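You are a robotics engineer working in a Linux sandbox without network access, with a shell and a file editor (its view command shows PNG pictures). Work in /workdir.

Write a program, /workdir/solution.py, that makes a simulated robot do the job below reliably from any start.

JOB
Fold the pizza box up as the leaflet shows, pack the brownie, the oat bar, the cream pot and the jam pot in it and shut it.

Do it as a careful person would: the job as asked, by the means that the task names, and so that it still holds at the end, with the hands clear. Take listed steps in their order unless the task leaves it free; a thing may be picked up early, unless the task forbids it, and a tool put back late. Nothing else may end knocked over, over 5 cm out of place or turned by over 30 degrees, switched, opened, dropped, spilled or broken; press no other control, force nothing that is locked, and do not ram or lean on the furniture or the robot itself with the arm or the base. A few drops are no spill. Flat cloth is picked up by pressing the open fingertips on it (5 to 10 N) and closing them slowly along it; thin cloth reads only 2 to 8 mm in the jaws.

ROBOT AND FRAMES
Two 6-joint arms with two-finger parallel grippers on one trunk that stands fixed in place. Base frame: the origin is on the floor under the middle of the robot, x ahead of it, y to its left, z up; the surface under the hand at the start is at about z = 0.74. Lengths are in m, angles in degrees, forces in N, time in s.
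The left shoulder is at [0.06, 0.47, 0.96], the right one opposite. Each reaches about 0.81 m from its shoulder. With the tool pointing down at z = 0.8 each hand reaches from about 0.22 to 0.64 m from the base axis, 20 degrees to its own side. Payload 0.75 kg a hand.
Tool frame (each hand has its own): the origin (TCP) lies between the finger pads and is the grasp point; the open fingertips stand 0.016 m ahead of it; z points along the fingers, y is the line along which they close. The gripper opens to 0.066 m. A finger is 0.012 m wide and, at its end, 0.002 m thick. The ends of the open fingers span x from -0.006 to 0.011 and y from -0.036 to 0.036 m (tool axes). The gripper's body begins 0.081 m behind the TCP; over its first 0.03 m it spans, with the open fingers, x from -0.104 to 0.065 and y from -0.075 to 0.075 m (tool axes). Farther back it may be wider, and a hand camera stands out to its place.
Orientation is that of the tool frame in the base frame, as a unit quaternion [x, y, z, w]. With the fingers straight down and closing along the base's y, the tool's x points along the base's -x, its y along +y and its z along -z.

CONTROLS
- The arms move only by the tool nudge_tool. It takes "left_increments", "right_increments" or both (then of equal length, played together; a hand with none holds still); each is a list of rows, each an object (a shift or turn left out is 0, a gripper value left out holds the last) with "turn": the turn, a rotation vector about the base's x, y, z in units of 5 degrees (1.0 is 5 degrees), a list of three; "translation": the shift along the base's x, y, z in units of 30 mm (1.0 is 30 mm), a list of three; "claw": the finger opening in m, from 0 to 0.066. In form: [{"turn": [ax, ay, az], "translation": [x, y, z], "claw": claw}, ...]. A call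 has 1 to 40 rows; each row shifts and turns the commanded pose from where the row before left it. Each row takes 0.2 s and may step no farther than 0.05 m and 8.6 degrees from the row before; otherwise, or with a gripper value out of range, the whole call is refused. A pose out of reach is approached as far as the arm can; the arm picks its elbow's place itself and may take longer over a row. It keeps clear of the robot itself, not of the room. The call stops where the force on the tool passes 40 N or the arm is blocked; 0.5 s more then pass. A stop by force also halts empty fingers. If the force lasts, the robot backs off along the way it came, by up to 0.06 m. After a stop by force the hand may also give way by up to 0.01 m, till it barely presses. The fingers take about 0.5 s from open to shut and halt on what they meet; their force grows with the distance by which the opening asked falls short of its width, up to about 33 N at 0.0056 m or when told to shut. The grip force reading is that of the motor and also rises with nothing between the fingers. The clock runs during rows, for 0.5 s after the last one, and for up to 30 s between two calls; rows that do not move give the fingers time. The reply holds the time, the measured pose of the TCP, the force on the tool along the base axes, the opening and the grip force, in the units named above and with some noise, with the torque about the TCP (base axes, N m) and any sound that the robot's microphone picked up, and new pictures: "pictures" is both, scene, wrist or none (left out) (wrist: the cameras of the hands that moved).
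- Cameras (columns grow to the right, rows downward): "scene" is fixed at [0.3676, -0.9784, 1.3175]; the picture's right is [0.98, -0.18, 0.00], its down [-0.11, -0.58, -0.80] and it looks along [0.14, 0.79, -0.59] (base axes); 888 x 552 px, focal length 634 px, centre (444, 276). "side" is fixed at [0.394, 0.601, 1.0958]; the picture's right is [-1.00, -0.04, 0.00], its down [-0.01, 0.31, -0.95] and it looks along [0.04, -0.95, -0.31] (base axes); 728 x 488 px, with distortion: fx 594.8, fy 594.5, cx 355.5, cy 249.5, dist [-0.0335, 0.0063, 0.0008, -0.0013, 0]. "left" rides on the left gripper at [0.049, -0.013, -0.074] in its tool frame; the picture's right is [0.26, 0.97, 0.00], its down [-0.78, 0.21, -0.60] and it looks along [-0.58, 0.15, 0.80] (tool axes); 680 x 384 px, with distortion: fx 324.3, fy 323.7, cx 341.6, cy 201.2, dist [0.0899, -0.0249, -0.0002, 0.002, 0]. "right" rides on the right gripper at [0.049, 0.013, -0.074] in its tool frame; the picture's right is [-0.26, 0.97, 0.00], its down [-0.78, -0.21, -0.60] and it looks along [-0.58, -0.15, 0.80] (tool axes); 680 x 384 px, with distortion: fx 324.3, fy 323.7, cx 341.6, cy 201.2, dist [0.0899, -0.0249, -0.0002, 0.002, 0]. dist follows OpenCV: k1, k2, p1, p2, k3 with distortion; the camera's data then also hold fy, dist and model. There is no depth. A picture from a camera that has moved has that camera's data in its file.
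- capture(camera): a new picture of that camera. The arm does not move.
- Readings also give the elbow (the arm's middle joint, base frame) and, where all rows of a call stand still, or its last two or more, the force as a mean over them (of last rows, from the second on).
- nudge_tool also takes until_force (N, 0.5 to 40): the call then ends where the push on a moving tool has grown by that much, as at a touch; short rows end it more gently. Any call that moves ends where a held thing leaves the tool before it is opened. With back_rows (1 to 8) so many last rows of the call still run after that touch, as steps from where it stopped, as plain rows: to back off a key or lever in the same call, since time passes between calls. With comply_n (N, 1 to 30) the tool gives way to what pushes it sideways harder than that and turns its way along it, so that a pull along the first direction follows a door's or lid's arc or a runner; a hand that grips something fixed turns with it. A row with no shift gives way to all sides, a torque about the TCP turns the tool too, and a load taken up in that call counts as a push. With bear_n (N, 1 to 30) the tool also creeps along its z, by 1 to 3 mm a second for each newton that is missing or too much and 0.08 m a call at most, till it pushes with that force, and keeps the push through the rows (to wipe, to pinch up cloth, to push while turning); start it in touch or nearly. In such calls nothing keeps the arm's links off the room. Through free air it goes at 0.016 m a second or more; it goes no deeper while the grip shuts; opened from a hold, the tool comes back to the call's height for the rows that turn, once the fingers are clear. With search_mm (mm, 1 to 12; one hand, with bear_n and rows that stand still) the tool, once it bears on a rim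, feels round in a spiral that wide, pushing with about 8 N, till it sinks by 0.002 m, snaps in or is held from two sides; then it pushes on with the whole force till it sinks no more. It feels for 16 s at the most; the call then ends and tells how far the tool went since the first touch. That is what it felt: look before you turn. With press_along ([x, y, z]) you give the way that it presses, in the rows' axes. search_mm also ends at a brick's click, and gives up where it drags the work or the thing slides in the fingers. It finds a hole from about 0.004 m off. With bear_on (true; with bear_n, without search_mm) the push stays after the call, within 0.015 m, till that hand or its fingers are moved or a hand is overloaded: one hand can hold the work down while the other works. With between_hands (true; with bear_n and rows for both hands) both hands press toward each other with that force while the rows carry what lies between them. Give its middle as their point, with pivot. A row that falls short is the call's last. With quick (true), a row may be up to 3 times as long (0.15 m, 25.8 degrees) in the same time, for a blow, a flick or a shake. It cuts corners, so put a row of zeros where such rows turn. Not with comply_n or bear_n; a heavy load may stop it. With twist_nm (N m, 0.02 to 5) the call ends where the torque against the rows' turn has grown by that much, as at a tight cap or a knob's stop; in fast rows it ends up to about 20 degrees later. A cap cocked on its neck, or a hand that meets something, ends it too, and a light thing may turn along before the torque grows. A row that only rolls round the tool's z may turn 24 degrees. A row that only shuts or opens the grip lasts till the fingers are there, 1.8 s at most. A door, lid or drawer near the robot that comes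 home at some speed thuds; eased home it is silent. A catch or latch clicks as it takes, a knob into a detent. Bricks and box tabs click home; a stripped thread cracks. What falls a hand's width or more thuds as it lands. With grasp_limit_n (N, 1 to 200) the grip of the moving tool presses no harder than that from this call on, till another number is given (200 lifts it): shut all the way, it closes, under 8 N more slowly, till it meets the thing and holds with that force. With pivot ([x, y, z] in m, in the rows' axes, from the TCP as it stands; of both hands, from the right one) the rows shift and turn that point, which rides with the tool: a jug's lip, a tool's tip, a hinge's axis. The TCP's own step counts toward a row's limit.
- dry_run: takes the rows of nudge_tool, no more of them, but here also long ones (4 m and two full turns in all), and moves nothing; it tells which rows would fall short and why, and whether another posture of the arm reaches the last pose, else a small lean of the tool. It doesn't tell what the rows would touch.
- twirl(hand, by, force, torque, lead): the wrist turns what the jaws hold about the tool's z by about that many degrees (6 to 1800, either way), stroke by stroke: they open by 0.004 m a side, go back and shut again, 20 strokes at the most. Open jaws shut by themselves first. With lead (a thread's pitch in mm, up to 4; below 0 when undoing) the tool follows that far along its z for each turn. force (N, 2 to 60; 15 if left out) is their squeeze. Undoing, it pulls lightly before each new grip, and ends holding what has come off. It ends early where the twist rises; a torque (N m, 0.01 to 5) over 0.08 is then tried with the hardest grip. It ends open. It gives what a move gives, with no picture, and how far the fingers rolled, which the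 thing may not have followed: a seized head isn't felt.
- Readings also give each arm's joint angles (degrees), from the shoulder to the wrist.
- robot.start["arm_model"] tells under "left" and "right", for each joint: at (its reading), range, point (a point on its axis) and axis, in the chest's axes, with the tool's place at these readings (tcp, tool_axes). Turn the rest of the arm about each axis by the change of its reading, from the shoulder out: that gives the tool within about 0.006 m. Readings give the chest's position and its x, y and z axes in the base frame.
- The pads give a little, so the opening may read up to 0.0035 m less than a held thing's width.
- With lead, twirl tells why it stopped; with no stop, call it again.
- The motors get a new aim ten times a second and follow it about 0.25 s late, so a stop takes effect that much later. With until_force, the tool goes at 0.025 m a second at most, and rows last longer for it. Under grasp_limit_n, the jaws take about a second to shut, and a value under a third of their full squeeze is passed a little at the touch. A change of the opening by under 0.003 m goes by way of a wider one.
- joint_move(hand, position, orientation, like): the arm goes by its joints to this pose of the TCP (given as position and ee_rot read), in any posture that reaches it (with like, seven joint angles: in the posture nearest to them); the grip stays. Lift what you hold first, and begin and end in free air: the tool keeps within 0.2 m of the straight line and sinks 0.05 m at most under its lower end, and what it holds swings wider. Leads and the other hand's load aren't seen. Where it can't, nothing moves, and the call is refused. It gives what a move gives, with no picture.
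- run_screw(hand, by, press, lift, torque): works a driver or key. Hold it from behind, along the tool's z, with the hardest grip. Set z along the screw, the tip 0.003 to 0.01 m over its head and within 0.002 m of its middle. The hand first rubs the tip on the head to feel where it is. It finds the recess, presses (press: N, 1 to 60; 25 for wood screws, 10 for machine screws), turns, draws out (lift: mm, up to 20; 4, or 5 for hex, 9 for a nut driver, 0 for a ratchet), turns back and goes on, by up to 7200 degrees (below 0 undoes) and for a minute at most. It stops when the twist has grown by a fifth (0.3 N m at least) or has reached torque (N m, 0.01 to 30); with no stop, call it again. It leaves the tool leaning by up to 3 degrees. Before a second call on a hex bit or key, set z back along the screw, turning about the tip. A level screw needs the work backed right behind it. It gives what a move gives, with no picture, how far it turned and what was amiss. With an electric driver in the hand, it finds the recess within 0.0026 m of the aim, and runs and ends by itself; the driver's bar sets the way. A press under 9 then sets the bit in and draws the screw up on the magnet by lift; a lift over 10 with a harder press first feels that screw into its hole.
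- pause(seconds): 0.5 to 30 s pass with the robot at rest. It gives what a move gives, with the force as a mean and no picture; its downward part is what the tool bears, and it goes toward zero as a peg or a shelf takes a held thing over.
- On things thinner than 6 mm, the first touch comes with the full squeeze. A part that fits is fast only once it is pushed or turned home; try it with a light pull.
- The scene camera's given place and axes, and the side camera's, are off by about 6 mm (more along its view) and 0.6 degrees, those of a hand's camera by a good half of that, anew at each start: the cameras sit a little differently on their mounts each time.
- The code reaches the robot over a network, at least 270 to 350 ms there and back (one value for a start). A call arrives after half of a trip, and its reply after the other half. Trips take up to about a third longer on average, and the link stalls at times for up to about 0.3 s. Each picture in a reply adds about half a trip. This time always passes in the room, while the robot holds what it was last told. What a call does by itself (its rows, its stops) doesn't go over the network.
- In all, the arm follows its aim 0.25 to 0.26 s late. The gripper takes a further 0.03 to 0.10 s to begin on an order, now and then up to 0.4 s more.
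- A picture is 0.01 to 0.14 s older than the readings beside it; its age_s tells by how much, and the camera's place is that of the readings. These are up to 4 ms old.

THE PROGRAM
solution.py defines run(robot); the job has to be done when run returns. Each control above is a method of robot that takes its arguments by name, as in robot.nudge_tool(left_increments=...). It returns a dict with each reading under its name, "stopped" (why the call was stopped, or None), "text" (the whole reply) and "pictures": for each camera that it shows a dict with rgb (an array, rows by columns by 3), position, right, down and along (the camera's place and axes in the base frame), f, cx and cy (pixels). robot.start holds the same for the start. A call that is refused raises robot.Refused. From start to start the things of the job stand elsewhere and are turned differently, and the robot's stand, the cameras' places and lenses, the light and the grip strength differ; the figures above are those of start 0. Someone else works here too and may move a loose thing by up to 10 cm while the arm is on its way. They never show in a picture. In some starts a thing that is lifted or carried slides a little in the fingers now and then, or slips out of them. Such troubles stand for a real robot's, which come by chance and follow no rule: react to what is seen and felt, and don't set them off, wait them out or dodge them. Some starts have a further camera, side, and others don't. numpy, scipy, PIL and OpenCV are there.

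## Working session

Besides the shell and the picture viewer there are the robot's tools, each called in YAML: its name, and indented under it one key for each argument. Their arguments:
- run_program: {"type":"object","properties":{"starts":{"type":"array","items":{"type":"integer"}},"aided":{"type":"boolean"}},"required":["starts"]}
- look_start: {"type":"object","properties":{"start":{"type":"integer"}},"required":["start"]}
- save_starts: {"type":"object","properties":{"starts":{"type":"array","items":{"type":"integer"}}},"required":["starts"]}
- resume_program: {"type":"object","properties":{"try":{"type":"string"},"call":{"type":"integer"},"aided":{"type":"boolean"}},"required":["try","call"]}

Start 0 reads:
clock: 0.0
left_position: [0.3506, 0.0529, 1.022]
left_ee_rot: [0.002, 1.0, 0.005, -0.003]
left_wrist_force: [0.7, -0.6, -0.6]
left_torque: [0.0, 0.01, 0.0]
left_gripper_width: 0.0659
left_finger_force: 0.1
left_joint angles: [55.2, 33.2, 0.0, 48.4, 0.0, 99.1, 54.9]
left_elbow: [0.1821, 0.2942, 1.1779]
right_position: [0.3918, -0.2132, 1.0086]
right_ee_rot: [-0.001, 1.0, -0.004, -0.004]
right_wrist_force: [-0.5, 0.4, 0.0]
right_torque: [0.04, 0.02, -0.02]
right_gripper_width: 0.0659
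right_finger_force: 0.1
right_joint angles: [37.8, 12.6, 0.0, 83.4, 0.0, 84.7, 37.6]
right_elbow: [0.158, -0.394, 1.2401]
chest position: [-0.0, -0.0002, 0.9599]
chest axes: [[1.0, 0.0, 0.0], [0.0, 1.0, 0.0], [0.0, 0.0, 1.0]]
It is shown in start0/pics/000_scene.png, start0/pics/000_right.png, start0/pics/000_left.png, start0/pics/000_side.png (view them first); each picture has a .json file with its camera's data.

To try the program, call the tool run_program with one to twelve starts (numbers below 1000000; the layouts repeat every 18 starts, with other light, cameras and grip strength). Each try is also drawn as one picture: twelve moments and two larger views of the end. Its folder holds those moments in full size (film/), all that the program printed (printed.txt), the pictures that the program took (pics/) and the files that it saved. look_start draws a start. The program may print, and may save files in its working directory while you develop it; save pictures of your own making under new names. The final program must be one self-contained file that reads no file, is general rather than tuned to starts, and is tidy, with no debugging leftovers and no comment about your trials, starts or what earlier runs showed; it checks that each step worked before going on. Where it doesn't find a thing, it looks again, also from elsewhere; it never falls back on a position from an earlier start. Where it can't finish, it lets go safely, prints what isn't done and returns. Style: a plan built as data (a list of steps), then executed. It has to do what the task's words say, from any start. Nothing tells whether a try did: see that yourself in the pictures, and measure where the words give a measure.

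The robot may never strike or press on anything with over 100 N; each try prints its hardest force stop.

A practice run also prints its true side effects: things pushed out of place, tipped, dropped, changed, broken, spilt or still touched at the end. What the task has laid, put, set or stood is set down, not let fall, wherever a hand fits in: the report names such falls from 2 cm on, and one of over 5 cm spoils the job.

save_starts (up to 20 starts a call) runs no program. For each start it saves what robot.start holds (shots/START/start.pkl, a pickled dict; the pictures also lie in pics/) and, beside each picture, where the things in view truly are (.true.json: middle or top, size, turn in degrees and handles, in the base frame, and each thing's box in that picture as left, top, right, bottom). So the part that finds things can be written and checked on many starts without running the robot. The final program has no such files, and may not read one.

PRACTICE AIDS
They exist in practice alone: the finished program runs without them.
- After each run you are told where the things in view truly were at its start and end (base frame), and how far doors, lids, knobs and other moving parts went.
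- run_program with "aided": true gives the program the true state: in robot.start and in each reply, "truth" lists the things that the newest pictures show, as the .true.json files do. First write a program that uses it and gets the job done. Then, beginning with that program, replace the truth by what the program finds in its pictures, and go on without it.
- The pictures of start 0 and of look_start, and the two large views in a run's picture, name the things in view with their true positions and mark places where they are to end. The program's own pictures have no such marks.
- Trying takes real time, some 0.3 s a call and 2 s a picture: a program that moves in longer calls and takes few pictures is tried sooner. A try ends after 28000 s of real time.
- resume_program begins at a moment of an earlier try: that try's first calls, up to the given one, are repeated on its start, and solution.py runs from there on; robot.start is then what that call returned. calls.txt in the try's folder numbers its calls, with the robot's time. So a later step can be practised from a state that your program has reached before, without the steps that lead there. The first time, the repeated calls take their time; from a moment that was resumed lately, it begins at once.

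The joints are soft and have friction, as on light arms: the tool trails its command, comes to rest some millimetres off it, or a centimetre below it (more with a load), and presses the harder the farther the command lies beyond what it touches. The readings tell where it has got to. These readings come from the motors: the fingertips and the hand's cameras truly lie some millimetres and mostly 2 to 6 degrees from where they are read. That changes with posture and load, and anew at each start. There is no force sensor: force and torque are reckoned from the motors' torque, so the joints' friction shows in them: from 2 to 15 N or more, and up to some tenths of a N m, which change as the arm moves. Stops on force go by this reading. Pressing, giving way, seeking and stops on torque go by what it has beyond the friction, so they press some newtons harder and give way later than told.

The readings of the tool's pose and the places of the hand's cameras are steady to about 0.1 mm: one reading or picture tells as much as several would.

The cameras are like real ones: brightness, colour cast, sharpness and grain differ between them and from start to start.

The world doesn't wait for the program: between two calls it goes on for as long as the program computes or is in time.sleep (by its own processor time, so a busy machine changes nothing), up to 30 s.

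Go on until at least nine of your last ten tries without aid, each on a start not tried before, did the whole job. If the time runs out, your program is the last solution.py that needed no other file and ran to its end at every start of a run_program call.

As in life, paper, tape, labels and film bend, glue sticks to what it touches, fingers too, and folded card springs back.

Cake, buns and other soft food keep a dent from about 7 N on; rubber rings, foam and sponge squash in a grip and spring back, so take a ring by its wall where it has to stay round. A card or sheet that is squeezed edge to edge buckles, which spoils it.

```bash
cd /workdir; ls -laR . | head -60; cat start0/pics/*.json; nproc; free -g; python3 -c "import numpy, scipy, cv2, PIL; print(numpy.__version__, scipy.__version__, cv2.__version__, PIL.__version__)"; python3 --version
```

```text
.:
total 16
drwxr-xr-x  4 agent agent 4096 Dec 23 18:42 .
drwxr-xr-x 22 root  root  4096 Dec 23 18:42 ..
drwxr-xr-x  2 agent agent 4096 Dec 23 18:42 pics
drwxr-xr-x  3 agent agent 4096 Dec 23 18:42 start0

./pics:
total 8
drwxr-xr-x 2 agent agent 4096 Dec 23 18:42 .
drwxr-xr-x 4 agent agent 4096 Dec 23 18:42 ..

./start0:
total 12
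drwxr-xr-x 3 agent agent 4096 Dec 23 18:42 .
drwxr-xr-x 4 agent agent 4096 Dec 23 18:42 ..
drwxr-xr-x 2 agent agent 4096 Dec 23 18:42 pics

./start0/pics:
total 1956
drwxr-xr-x 2 agent agent   4096 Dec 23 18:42 .
drwxr-xr-x 3 agent agent   4096 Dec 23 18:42 ..
-rw-r--r-- 1 agent agent    276 Jan  1  1970 000_left.json
-rw-r--r-- 1 agent agent 322561 Jan  1  1970 000_left.png
-rw-r--r-- 1 agent agent    274 Jan  1  1970 000_right.json
-rw-r--r-- 1 agent agent 410915 Jan  1  1970 000_right.png
-rw-r--r-- 1 agent agent    199 Jan  1  1970 000_scene.json
-rw-r--r-- 1 agent agent 747366 Jan  1  1970 000_scene.png
-rw-r--r-- 1 agent agent    272 Jan  1  1970 000_side.json
-rw-r--r-- 1 agent agent 488757 Jan  1  1970 000_side.png
{"position": [0.3031, 0.0394, 1.0956], "right": [-0.2528, 0.9675, 0.0134], "down": [0.7801, 0.1957, 0.5943], "along": [0.5724, 0.1606, -0.8041], "f": 324.3, "cx": 341.6, "cy": 201.2, "fy": 323.7, "dist": [0.0899, -0.0249, -0.0002, 0.002, 0], "model": "radial", "age_s": 0.035}{"position": [0.3448, -0.2002, 1.0824], "right": [0.2545, 0.9671, -0.009], "down": [0.781, -0.2, 0.5916], "along": [0.5703, -0.1576, -0.8062], "f": 324.3, "cx": 341.6, "cy": 201.2, "fy": 323.7, "dist": [0.0899, -0.0249, -0.0002, 0.002, 0], "model": "radial", "age_s": 0.037}{"position": [0.3676, -0.9784, 1.3175], "right": [0.9839, -0.1788, 0.0], "down": [-0.1061, -0.5839, -0.8049], "along": [0.1439, 0.7919, -0.5935], "f": 634.5, "cx": 444.0, "cy": 276.0, "age_s": 0.106}{"position": [0.394, 0.601, 1.0958], "right": [-0.999, -0.0438, 0.0], "down": [-0.0134, 0.306, -0.952], "along": [0.0417, -0.951, -0.3062], "f": 594.8, "cx": 355.5, "cy": 249.5, "fy": 594.5, "dist": [-0.0335, 0.0063, 0.0008, -0.0013, 0], "model": "radial", "age_s": 0.086}2
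               total        used        free      shared  buff/cache   available
Mem:               3           0           3           0           0           3
Swap:              0           0           0
2.3.5 1.16.1 4.12.0 12.3.0
Python 3.13.15
```

View /workdir/start0/pics/000_scene.png

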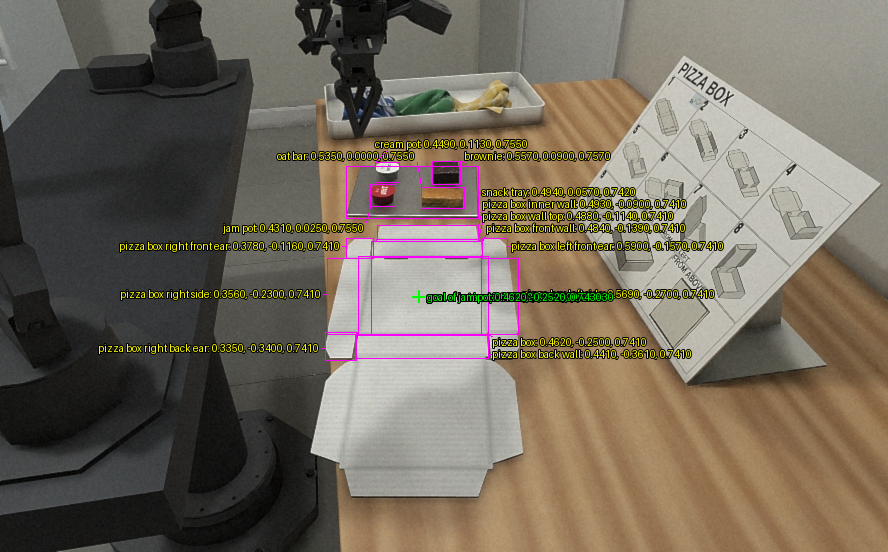

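View /workdir/start0/pics/000_right.png

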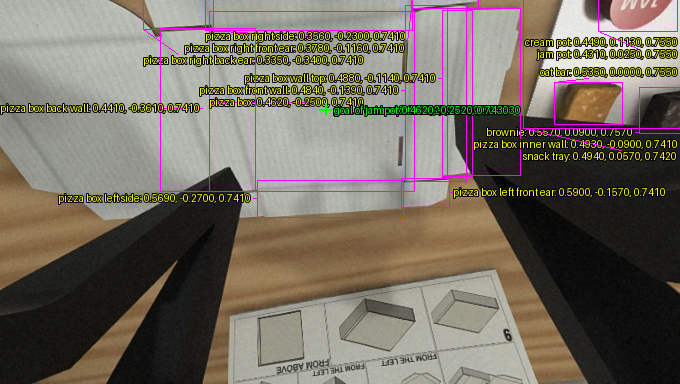

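View /workdir/start0/pics/000_left.png

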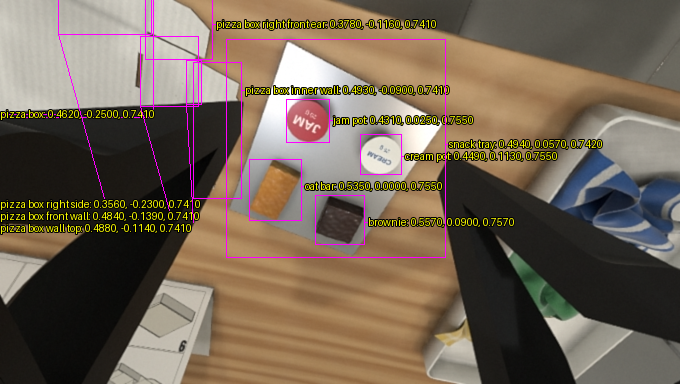

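View /workdir/start0/pics/000_side.png

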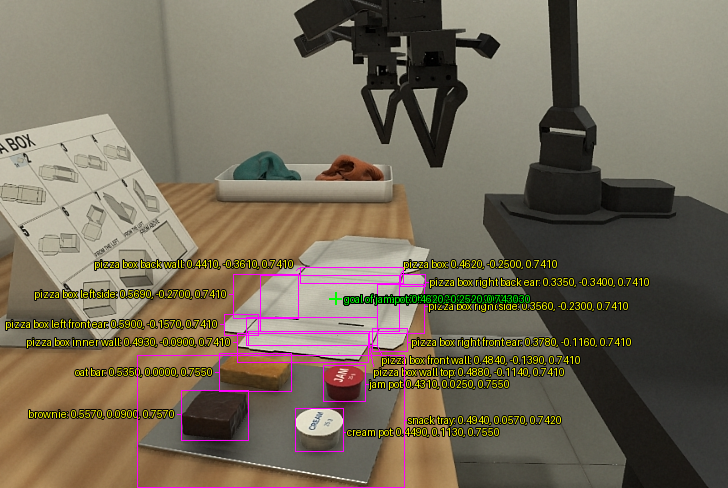

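save_starts:
  starts: [0,1,2,3,4,5,6,7,8,9,10,11,12,13,14,15,16,17]

```text
shots/0: start.pkl, pics/000_scene.true.json, pics/000_right.true.json, pics/000_left.true.json, pics/000_side.true.json
shots/1: start.pkl, pics/000_scene.true.json, pics/000_right.true.json, pics/000_left.true.json, pics/000_side.true.json
shots/2: start.pkl, pics/000_scene.true.json, pics/000_right.true.json, pics/000_left.true.json, pics/000_side.true.json
shots/3: start.pkl, pics/000_scene.true.json, pics/000_right.true.json, pics/000_left.true.json, pics/000_side.true.json
shots/4: start.pkl, pics/000_scene.true.json, pics/000_right.true.json, pics/000_left.true.json, pics/000_side.true.json
shots/5: start.pkl, pics/000_scene.true.json, pics/000_right.true.json, pics/000_left.true.json, pics/000_side.true.json
shots/6: start.pkl, pics/000_scene.true.json, pics/000_right.true.json, pics/000_left.true.json, pics/000_side.true.json
shots/7: start.pkl, pics/000_scene.true.json, pics/000_right.true.json, pics/000_left.true.json, pics/000_side.true.json
shots/8: start.pkl, pics/000_scene.true.json, pics/000_right.true.json, pics/000_left.true.json, pics/000_side.true.json
shots/9: start.pkl, pics/000_scene.true.json, pics/000_right.true.json, pics/000_left.true.json, pics/000_side.true.json
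shots/10: start.pkl, pics/000_scene.true.json, pics/000_right.true.json, pics/000_left.true.json, pics/000_side.true.json
shots/11: start.pkl, pics/000_scene.true.json, pics/000_right.true.json, pics/000_left.true.json, pics/000_side.true.json
shots/12: start.pkl, pics/000_scene.true.json, pics/000_right.true.json, pics/000_left.true.json, pics/000_side.true.json
shots/13: start.pkl, pics/000_scene.true.json, pics/000_right.true.json, pics/000_left.true.json, pics/000_side.true.json
shots/14: start.pkl, pics/000_scene.true.json, pics/000_right.true.json, pics/000_left.true.json, pics/000_side.true.json
shots/15: start.pkl, pics/000_scene.true.json, pics/000_right.true.json, pics/000_left.true.json, pics/000_side.true.json
shots/16: start.pkl, pics/000_scene.true.json, pics/000_right.true.json, pics/000_left.true.json, pics/000_side.true.json
shots/17: start.pkl, pics/000_scene.true.json, pics/000_right.true.json, pics/000_left.true.json, pics/000_side.true.json
```

```bash
cd /workdir; ls -R shots/0; cat shots/0/pics/000_scene.true.json; python3 -c "
import pickle
d=pickle.load(open('shots/0/start.pkl','rb'))
for k,v in d.items():
    if k=='pictures':
        for c,p in v.items(): print(c,{a:(b if a!='rgb' else b.shape) for a,b in p.items()})
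    else: print(k,':',v)
"
```

```text
shots/0:
pics
start.pkl

shots/0/pics:
000_left.json
000_left.png
000_left.true.json
000_right.json
000_right.png
000_right.true.json
000_scene.json
000_scene.png
000_scene.true.json
000_side.json
000_side.png
000_side.true.json
{"time_s": 0.0, "things": [{"name": "pizza box", "centre": [0.462, -0.25, 0.741], "size": [0.173, 0.183, 0.003], "yaw": 169.0, "tilt": 0, "foot_top_z": [0.74, 0.743], "box": [358, 256, 488, 335]}, {"name": "brownie", "centre": [0.557, 0.09, 0.757], "size": [0.052, 0.052, 0.024], "yaw": -98.0, "tilt": 0, "foot_top_z": [0.745, 0.769], "box": [432, 161, 460, 184]}, {"name": "pizza box inside", "top": [0.462, -0.252, 0.743], "size": [0.146, 0.146], "yaw": 169.0}, {"name": "oat bar", "centre": [0.535, 0.0, 0.755], "size": [0.075, 0.04, 0.02], "yaw": -15.0, "tilt": 0, "foot_top_z": [0.745, 0.765], "box": [421, 187, 464, 208]}, {"name": "cream pot", "centre": [0.449, 0.113, 0.755], "size": [0.045, 0.045, 0.021], "yaw": -102.0, "tilt": 0, "foot_top_z": [0.745, 0.766], "box": [375, 162, 399, 182]}, {"name": "jam pot", "centre": [0.431, 0.025, 0.755], "size": [0.045, 0.045, 0.021], "yaw": -102.0, "tilt": 0, "foot_top_z": [0.745, 0.766], "box": [370, 184, 395, 206]}, {"name": "pizza box right side", "centre": [0.356, -0.23, 0.741], "moves": "turns", "axis": [0.19, 0.98, 0.0], "pivot": [0.377, -0.234, 0.741], "now": 0.0, "shut_open": [90.0, 0.0], "box": [327, 258, 371, 334]}, {"name": "pizza box right front ear", "centre": [0.378, -0.116, 0.741], "handles": [[0.386, -0.097, 0.741]], "moves": "turns", "axis": [0.98, -0.19, 0.0], "pivot": [0.372, -0.143, 0.741], "now": -0.0, "shut_open": [90.0, 0.0], "box": [346, 238, 373, 258]}, {"name": "pizza box front wall", "centre": [0.484, -0.139, 0.741], "moves": "turns", "axis":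 [0.98, -0.19, 0.0], "pivot": [0.48, -0.16, 0.741], "now": -0.0, "shut_open": [90.0, 0.0], "box": [371, 241, 482, 257]}, {"name": "pizza box wall top", "centre": [0.488, -0.114, 0.741], "moves": "turns", "axis": [0.98, -0.19, 0.0], "pivot": [0.488, -0.118, 0.741], "now": 0.0, "shut_open": [90.0, 0.0], "box": [376, 239, 478, 241]}, {"name": "pizza box right back ear", "centre": [0.335, -0.34, 0.741], "handles": [[0.336, -0.359, 0.741]], "moves": "turns", "axis": [-0.98, 0.19, 0.0], "pivot": [0.339, -0.316, 0.741], "now": 0.0, "shut_open": [90.0, 0.0], "box": [325, 332, 356, 360]}, {"name": "pizza box back wall", "centre": [0.441, -0.361, 0.741], "moves": "turns", "axis": [-0.98, 0.19, 0.0], "pivot": [0.445, -0.34, 0.741], "now": -0.0, "shut_open": [90.0, 0.0], "box": [355, 334, 488, 358]}, {"name": "pizza box inner wall", "centre": [0.493, -0.09, 0.741], "handles": [[0.495, -0.077, 0.741]], "moves": "turns", "axis": [0.98, -0.19, 0.0], "pivot": [0.489, -0.111, 0.741], "now": 0.0, "shut_open": [90.0, 0.0], "box": [377, 225, 478, 239]}, {"name": "snack tray", "centre": [0.494, 0.057, 0.742], "size": [0.19, 0.23, 0.005], "yaw": -102.0, "tilt": 0, "foot_top_z": [0.74, 0.745], "box": [346, 166, 478, 218]}, {"name": "pizza box left side", "centre": [0.569, -0.27, 0.741], "moves": "turns", "axis": [-0.19, -0.98, 0.0], "pivot": [0.547, -0.266, 0.741], "now": 0.0, "shut_open": [90.0, 0.0], "box": [481, 258, 518, 334]}, {"name": "pizza box left front ear", "centre": [0.59, -0.157, 0.741], "handles": [[0.585, -0.135, 0.741]], "moves": "turns", "axis": [0.98, -0.19, 0.0], "pivot": [0.586, -0.184, 0.741], "now": -0.0, "shut_open": [90.0, 0.0], "box": [482, 238, 507, 258]}]}stopped : None
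text : clock: 0.0
left_position: [0.3506, 0.0529, 1.022]
left_ee_rot: [0.002, 1.0, 0.005, -0.003]
left_wrist_force: [0.7, -0.6, -0.6]
left_torque: [0.0, 0.01, 0.0]
left_gripper_width: 0.0659
left_finger_force: 0.1
left_joint angles: [55.2, 33.2, 0.0, 48.4, 0.0, 99.1, 54.9]
left_elbow: [0.1821, 0.2942, 1.1779]
right_position: [0.3918, -0.2132, 1.0086]
right_ee_rot: [-0.001, 1.0, -0.004, -0.004]
right_wrist_force: [-0.5, 0.4, 0.0]
right_torque: [0.04, 0.02, -0.02]
right_gripper_width: 0.0659
right_finger_force: 0.1
right_joint angles: [37.8, 12.6, 0.0, 83.4, 0.0, 84.7, 37.6]
right_elbow: [0.158, -0.394, 1.2401]
chest position: [-0.0, -0.0002, 0.9599]
chest axes: [[1.0, 0.0, 0.0], [0.0, 1.0, 0.0], [0.0, 0.0, 1.0]]
clock : 0.0
left_position : [0.3506, 0.0529, 1.022]
left_ee_rot : [0.002, 1.0, 0.005, -0.003]
left_wrist_force : [0.7, -0.6, -0.6]
left_torque : [0.0, 0.01, 0.0]
left_gripper_width : 0.0659
left_finger_force : 0.1
left_joint angles : [55.2, 33.2, 0.0, 48.4, 0.0, 99.1, 54.9]
left_elbow : [0.1821, 0.2942, 1.1779]
right_position : [0.3918, -0.2132, 1.0086]
right_ee_rot : [-0.001, 1.0, -0.004, -0.004]
right_wrist_force : [-0.5, 0.4, 0.0]
right_torque : [0.04, 0.02, -0.02]
right_gripper_width : 0.0659
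right_finger_force : 0.1
right_joint angles : [37.8, 12.6, 0.0, 83.4, 0.0, 84.7, 37.6]
right_elbow : [0.158, -0.394, 1.2401]
chest position : [-0.0, -0.0002, 0.9599]
chest axes : [[1.0, 0.0, 0.0], [0.0, 1.0, 0.0], [0.0, 0.0, 1.0]]
scene {'position': array([ 0.3676, -0.9784,  1.3175]), 'right': array([ 0.9839, -0.1788,  0.    ]), 'down': array([-0.1061, -0.5839, -0.8049]), 'along': array([ 0.1439,  0.7919, -0.5935]), 'f': 634.5, 'cx': 444.0, 'cy': 276.0, 'age_s': 0.106, 'rgb': (552, 888, 3)}
right {'position': array([ 0.3448, -0.2002,  1.0824]), 'right': array([ 0.2545,  0.9671, -0.009 ]), 'down': array([ 0.781 , -0.2   ,  0.5916]), 'along': array([ 0.5703, -0.1576, -0.8062]), 'f': 324.3, 'cx': 341.6, 'cy': 201.2, 'fy': 323.7, 'dist': array([ 0.0899, -0.0249, -0.0002,  0.002 ,  0.    ]), 'model': 'radial', 'age_s': 0.037, 'rgb': (384, 680, 3)}
left {'position': array([0.3031, 0.0394, 1.0956]), 'right': array([-0.2528,  0.9675,  0.0134]), 'down': array([0.7801, 0.1957, 0.5943]), 'along': array([ 0.5724,  0.1606, -0.8041]), 'f': 324.3, 'cx': 341.6, 'cy': 201.2, 'fy': 323.7, 'dist': array([ 0.0899, -0.0249, -0.0002,  0.002 ,  0.    ]), 'model': 'radial', 'age_s': 0.035, 'rgb': (384, 680, 3)}
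side {'position': array([0.394 , 0.601 , 1.0958]), 'right': array([-0.999 , -0.0438,  0.    ]), 'down': array([-0.0134,  0.306 , -0.952 ]), 'along': array([ 0.0417, -0.951 , -0.3062]), 'f': 594.8, 'cx': 355.5, 'cy': 249.5, 'fy': 594.5, 'dist': array([-0.0335,  0.0063,  0.0008, -0.0013,  0.    ]), 'model': 'radial', 'age_s': 0.086, 'rgb': (488, 728, 3)}
arm_model : {'left': {'at': [55.17, 33.24, 0.0, 48.44, -0.05, 99.08, 54.95], 'range': [[-175.0, 175.0], [-104.0, 70.0], [0.0, 0.0], [2.0, 178.0], [-175.0, 175.0], [-105.0, 126.0], [-175.0, 175.0]], 'point': [[0.06, 0.47, -0.048], [0.06, 0.47, 0.0], [0.06, 0.47, 0.0], [0.1824, 0.2941, 0.2183], [0.2954, 0.1317, 0.2472], [0.3519, 0.0504, 0.2617], [0.3512, 0.0516, 0.1569]], 'axis': [[0.0, 0.0, -1.0], [0.8209, 0.5711, 0.0], [0.0, 0.0, 0.0], [0.8209, 0.5711, 0.0], [-0.5651, 0.8122, -0.1447], [0.8208, 0.5712, 0.0008], [0.0069, -0.0113, 0.9999]], 'slides': [False, False, False, False, False, False, False], 'tcp': [0.3506, 0.0527, 0.0619], 'tool_axes': [[-1.0, 0.003, 0.0062], [0.003, 0.9999, 0.0113], [-0.0061, 0.0113, -0.9999]]}, 'right': {'at': [37.76, 12.63, 0.0, 83.38, -0.03, 84.7, 37.62], 'range': [[-175.0, 175.0], [-104.0, 70.0], [0.0, 0.0], [2.0, 178.0], [-175.0, 175.0], [-105.0, 126.0], [-175.0, 175.0]], 'point': [[0.06, -0.47, -0.048], [0.06, -0.47, 0.0], [0.06, -0.47, 0.0], [0.1578, -0.3942, 0.2797], [0.315, -0.2724, 0.2588], [0.3937, -0.2115, 0.2483], [0.3927, -0.2124, 0.1436]], 'axis': [[0.0, 0.0, 1.0], [-0.6124, 0.7906, 0.0], [0.0, 0.0, 0.0], [-0.6124, 0.7906, 0.0], [0.7862, 0.609, -0.1047], [-0.6124, 0.7905, -0.0006], [-0.0095, -0.0081, -0.9999]], 'slides': [False, False, False, False, False, False, False], 'tcp': [0.3919, -0.2132, 0.0486], 'tool_axes': [[-1.0, -0.0017, 0.0087], [-0.0018, 1.0, -0.0081], [-0.0087, -0.0081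, -0.9999]]}}
```

```bash
cd /workdir; mkdir -p dev; python3 -c "
import pickle, numpy as np, cv2
ims=[]
for s in range(18):
    d=pickle.load(open(f'shots/{s}/start.pkl','rb'))
    im=d['pictures']['scene']['rgb'][:,:,::-1].copy()
    im=cv2.resize(im,(592,368),interpolation=cv2.INTER_AREA)
    cv2.putText(im,str(s),(10,30),0,1,(0,255,255),2)
    ims.append(im)
    print(s,list(d['pictures']),d['pictures']['scene']['position'],d['pictures']['scene']['rgb'].shape,d['pictures']['scene']['f'],d['left_position'],d['right_position'],d['chest position'])
for k in range(2):
    cv2.imwrite(f'dev/all{k}.png',np.vstack([np.hstack(ims[k*9+r*3:k*9+r*3+3]) for r in range(3)]))
"
```

```text
0 ['scene', 'right', 'left', 'side'] [ 0.3676 -0.9784  1.3175] (552, 888, 3) 634.5 [0.3506, 0.0529, 1.022] [0.3918, -0.2132, 1.0086] [-0.0, -0.0002, 0.9599]
1 ['scene', 'right', 'left', 'side'] [ 0.2744 -0.9674  1.3828] (552, 888, 3) 531.7 [0.3791, 0.1763, 1.0023] [0.3248, -0.1401, 1.0323] [0.0, -0.0001, 0.9601]
2 ['scene', 'right', 'left', 'side'] [-0.0956 -0.7799  1.9642] (552, 888, 3) 758.3 [0.2808, 0.0736, 1.0584] [0.3651, -0.2034, 1.0481] [-0.0, 0.0, 0.9599]
3 ['scene', 'right', 'left', 'side'] [ 0.5069 -0.8212  1.4677] (552, 888, 3) 526.4 [0.3064, 0.1787, 1.0782] [0.3883, -0.154, 0.9729] [0.0001, 0.0, 0.96]
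4 ['scene', 'right', 'left', 'side'] [ 0.1475 -0.8354  1.4723] (552, 888, 3) 620.1 [0.3627, 0.2091, 1.0446] [0.2794, -0.078, 1.0574] [-0.0001, -0.0001, 0.9599]
5 ['scene', 'right', 'left', 'side'] [ 0.4253 -0.6445  1.6573] (552, 888, 3) 497.3 [0.4042, 0.2518, 0.972] [0.2771, -0.0861, 1.0704] [-0.0, 0.0001, 0.9599]
6 ['scene', 'right', 'left', 'side'] [-0.2155 -1.0789  1.5997] (552, 888, 3) 758.3 [0.3281, 0.133, 1.0449] [0.4013, -0.2181, 1.0139] [-0.0001, 0.0001, 0.9601]
7 ['scene', 'right', 'left', 'side'] [ 0.3227 -0.932   1.3764] (552, 888, 3) 540.3 [0.4347, 0.2825, 1.0202] [0.3404, -0.0954, 0.9711] [-0.0, -0.0001, 0.9601]
8 ['scene', 'right', 'left', 'side'] [ 0.0059 -1.1485  1.5795] (552, 888, 3) 758.3 [0.2753, 0.0921, 1.0737] [0.3174, -0.1561, 1.0278] [-0.0001, 0.0001, 0.9599]
9 ['scene', 'right', 'left', 'side'] [-0.1328  0.3861  1.4605] (552, 888, 3) 758.3 [0.37, 0.1954, 1.0382] [0.2657, -0.1163, 1.0716] [0.0001, 0.0, 0.96]
10 ['scene', 'right', 'left', 'side'] [ 0.2339 -0.9232  1.4479] (552, 888, 3) 566.2 [0.3321, 0.124, 1.0042] [0.3116, -0.1685, 1.0621] [-0.0001, 0.0, 0.9601]
11 ['scene', 'right', 'left', 'side'] [ 0.2982 -0.8677  1.4646] (552, 888, 3) 575.0 [0.3384, 0.1047, 1.0266] [0.3747, -0.1853, 1.0094] [-0.0001, -0.0003, 0.9601]
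12 ['scene', 'right', 'left', 'side'] [ 0.1494 -1.1947  1.6029] (552, 888, 3) 758.3 [0.4035, 0.2427, 0.9933] [0.2851, -0.054, 1.0313] [0.0001, -0.0, 0.9599]
13 ['scene', 'right', 'left', 'side'] [ 0.1147 -0.8526  1.3667] (552, 888, 3) 618.6 [0.3957, 0.3222, 1.0356] [0.2854, -0.0509, 1.0691] [-0.0, 0.0, 0.96]
14 ['scene', 'right', 'left', 'side'] [0.2888 0.5725 1.4587] (552, 888, 3) 724.4 [0.2758, 0.0903, 1.0572] [0.3675, -0.1983, 1.0123] [-0.0001, 0.0001, 0.96]
15 ['scene', 'right', 'left', 'side'] [ 0.1843 -1.1332  1.6462] (552, 888, 3) 758.3 [0.3402, 0.0985, 1.0474] [0.3577, -0.2166, 1.0055] [-0.0001, -0.0, 0.96]
16 ['scene', 'right', 'left', 'side'] [ 0.2535 -0.6669  1.6481] (552, 888, 3) 462.5 [0.3506, 0.228, 1.0299] [0.2881, -0.0341, 1.0502] [-0.0001, -0.0, 0.96]
17 ['scene', 'right', 'left', 'side'] [0.793  0.3049 1.5672] (552, 888, 3) 641.7 [0.3341, 0.1174, 1.0028] [0.3304, -0.1275, 0.9838] [-0.0001, 0.0001, 0.9599]
```

View /workdir/dev/all0.png

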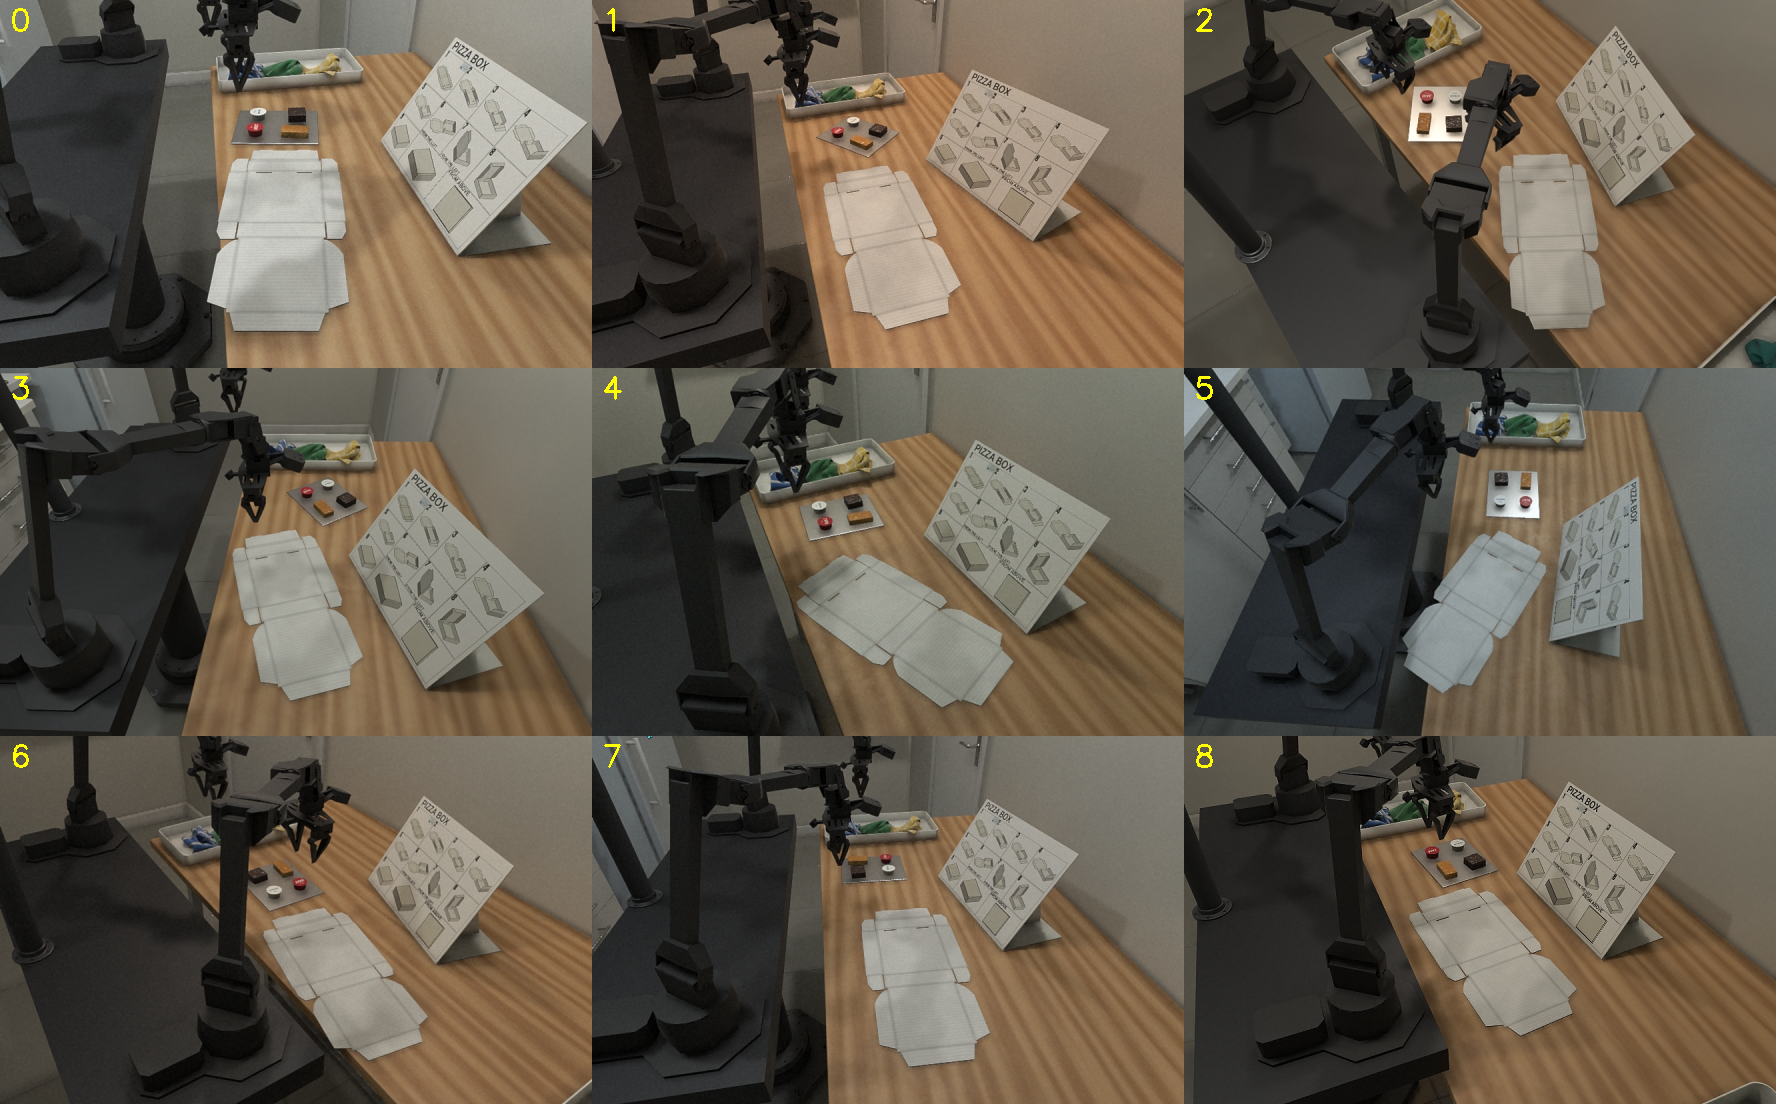

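View /workdir/dev/all1.png

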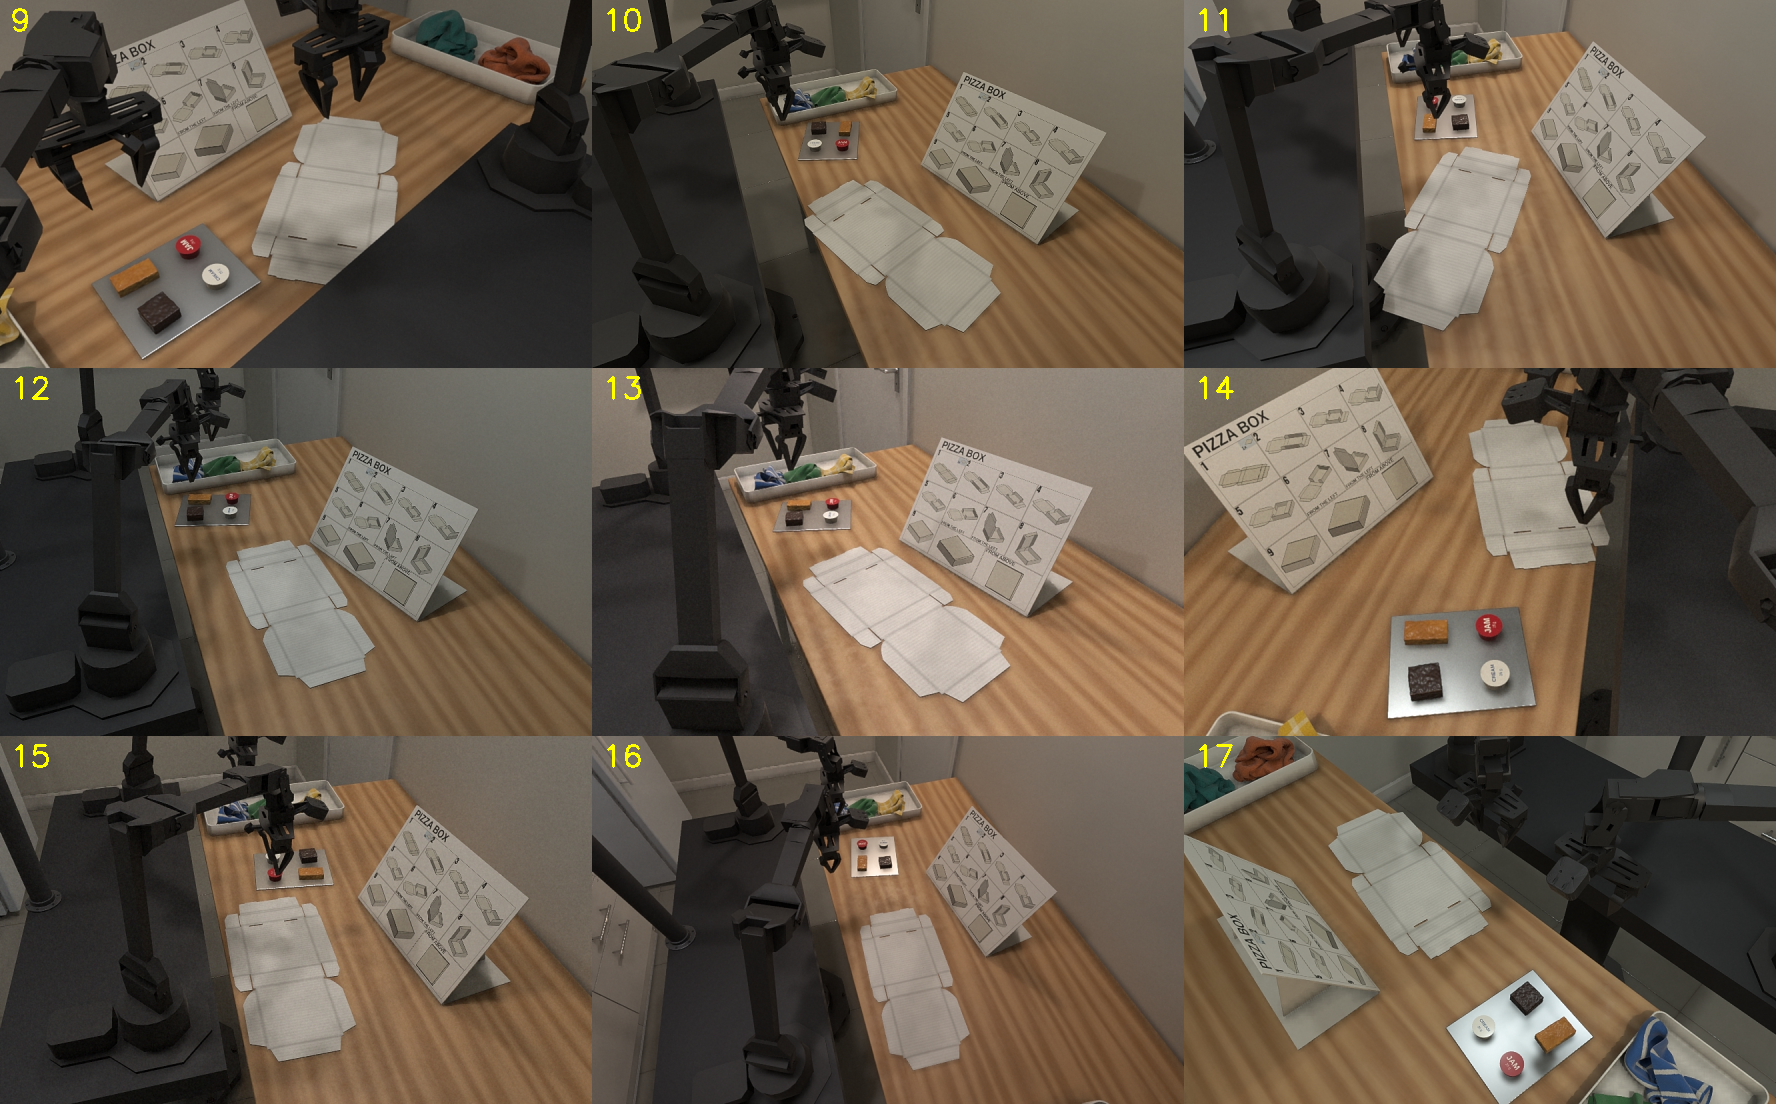

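```bash
cd /workdir; python3 -c "
import json,glob,pickle
for s in range(18):
    th={}
    for f in glob.glob(f'shots/{s}/pics/*.true.json'):
        for t in json.load(open(f))['things']: th[t['name']]=t
    d=pickle.load(open(f'shots/{s}/start.pkl','rb'))
    b=th['pizza box']
    print(s,b['centre'],b['size'],b['yaw'],'tray',th['snack tray']['centre'],th['snack tray']['yaw'], d['arm_model']['left']['point'][0],d['arm_model']['right']['point'][0])
    print('    ',[(n[:3],th[n]['centre'][:2],th[n]['yaw']) for n in ['brownie','oat bar','cream pot','jam pot']])
    print('    ',[th[n]['size'] for n in ['brownie','oat bar','cream pot','jam pot']], [n for n in th if n not in ['brownie','oat bar','cream pot','jam pot','snack tray'] and not n.startswith('pizza')])
"
```

```text
0 [0.462, -0.25, 0.741] [0.173, 0.183, 0.003] 169.0 tray [0.494, 0.057, 0.742] -102.0 [0.06, 0.47, -0.048] [0.06, -0.47, -0.048]
     [('bro', [0.557, 0.09], -98.0), ('oat', [0.535, 0.0], -15.0), ('cre', [0.449, 0.113], -102.0), ('jam', [0.431, 0.025], -102.0)]
     [[0.052, 0.052, 0.024], [0.075, 0.04, 0.02], [0.045, 0.045, 0.021], [0.045, 0.045, 0.021]] []
1 [0.468, -0.283, 0.741] [0.173, 0.183, 0.003] 177.0 tray [0.518, 0.107, 0.742] -142.0 [0.06, 0.47, -0.048] [0.06, -0.47, -0.0481]
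     [('bro', [0.588, 0.092], -138.0), ('oat', [0.512, 0.037], -55.0), ('cre', [0.52, 0.179], -142.0), ('jam', [0.449, 0.123], -142.0)]
     [[0.052, 0.052, 0.024], [0.075, 0.04, 0.02], [0.045, 0.045, 0.021], [0.045, 0.045, 0.021]] ['blue tea towel', 'green napkin']
2 [0.492, -0.311, 0.741] [0.173, 0.183, 0.003] 145.0 tray [0.45, 0.153, 0.742] 143.0 [0.06, 0.47, -0.0481] [0.06, -0.47, -0.048]
     [('bro', [0.452, 0.082], 147.0), ('oat', [0.38, 0.141], -130.0), ('cre', [0.519, 0.17], 143.0), ('jam', [0.447, 0.224], 143.0)]
     [[0.052, 0.052, 0.024], [0.075, 0.04, 0.02], [0.045, 0.045, 0.021], [0.045, 0.045, 0.021]] []Traceback (most recent call last):
  File "<string>", line 9, in <module>
    print(s,b['centre'],b['size'],b['yaw'],'tray',th['snack tray']['centre'],th['snack tray']['yaw'], d['arm_model']['left']['point'][0],d['arm_model']['right']['point'][0])
                                                  ~~^^^^^^^^^^^^^^
KeyError: 'snack tray'
```

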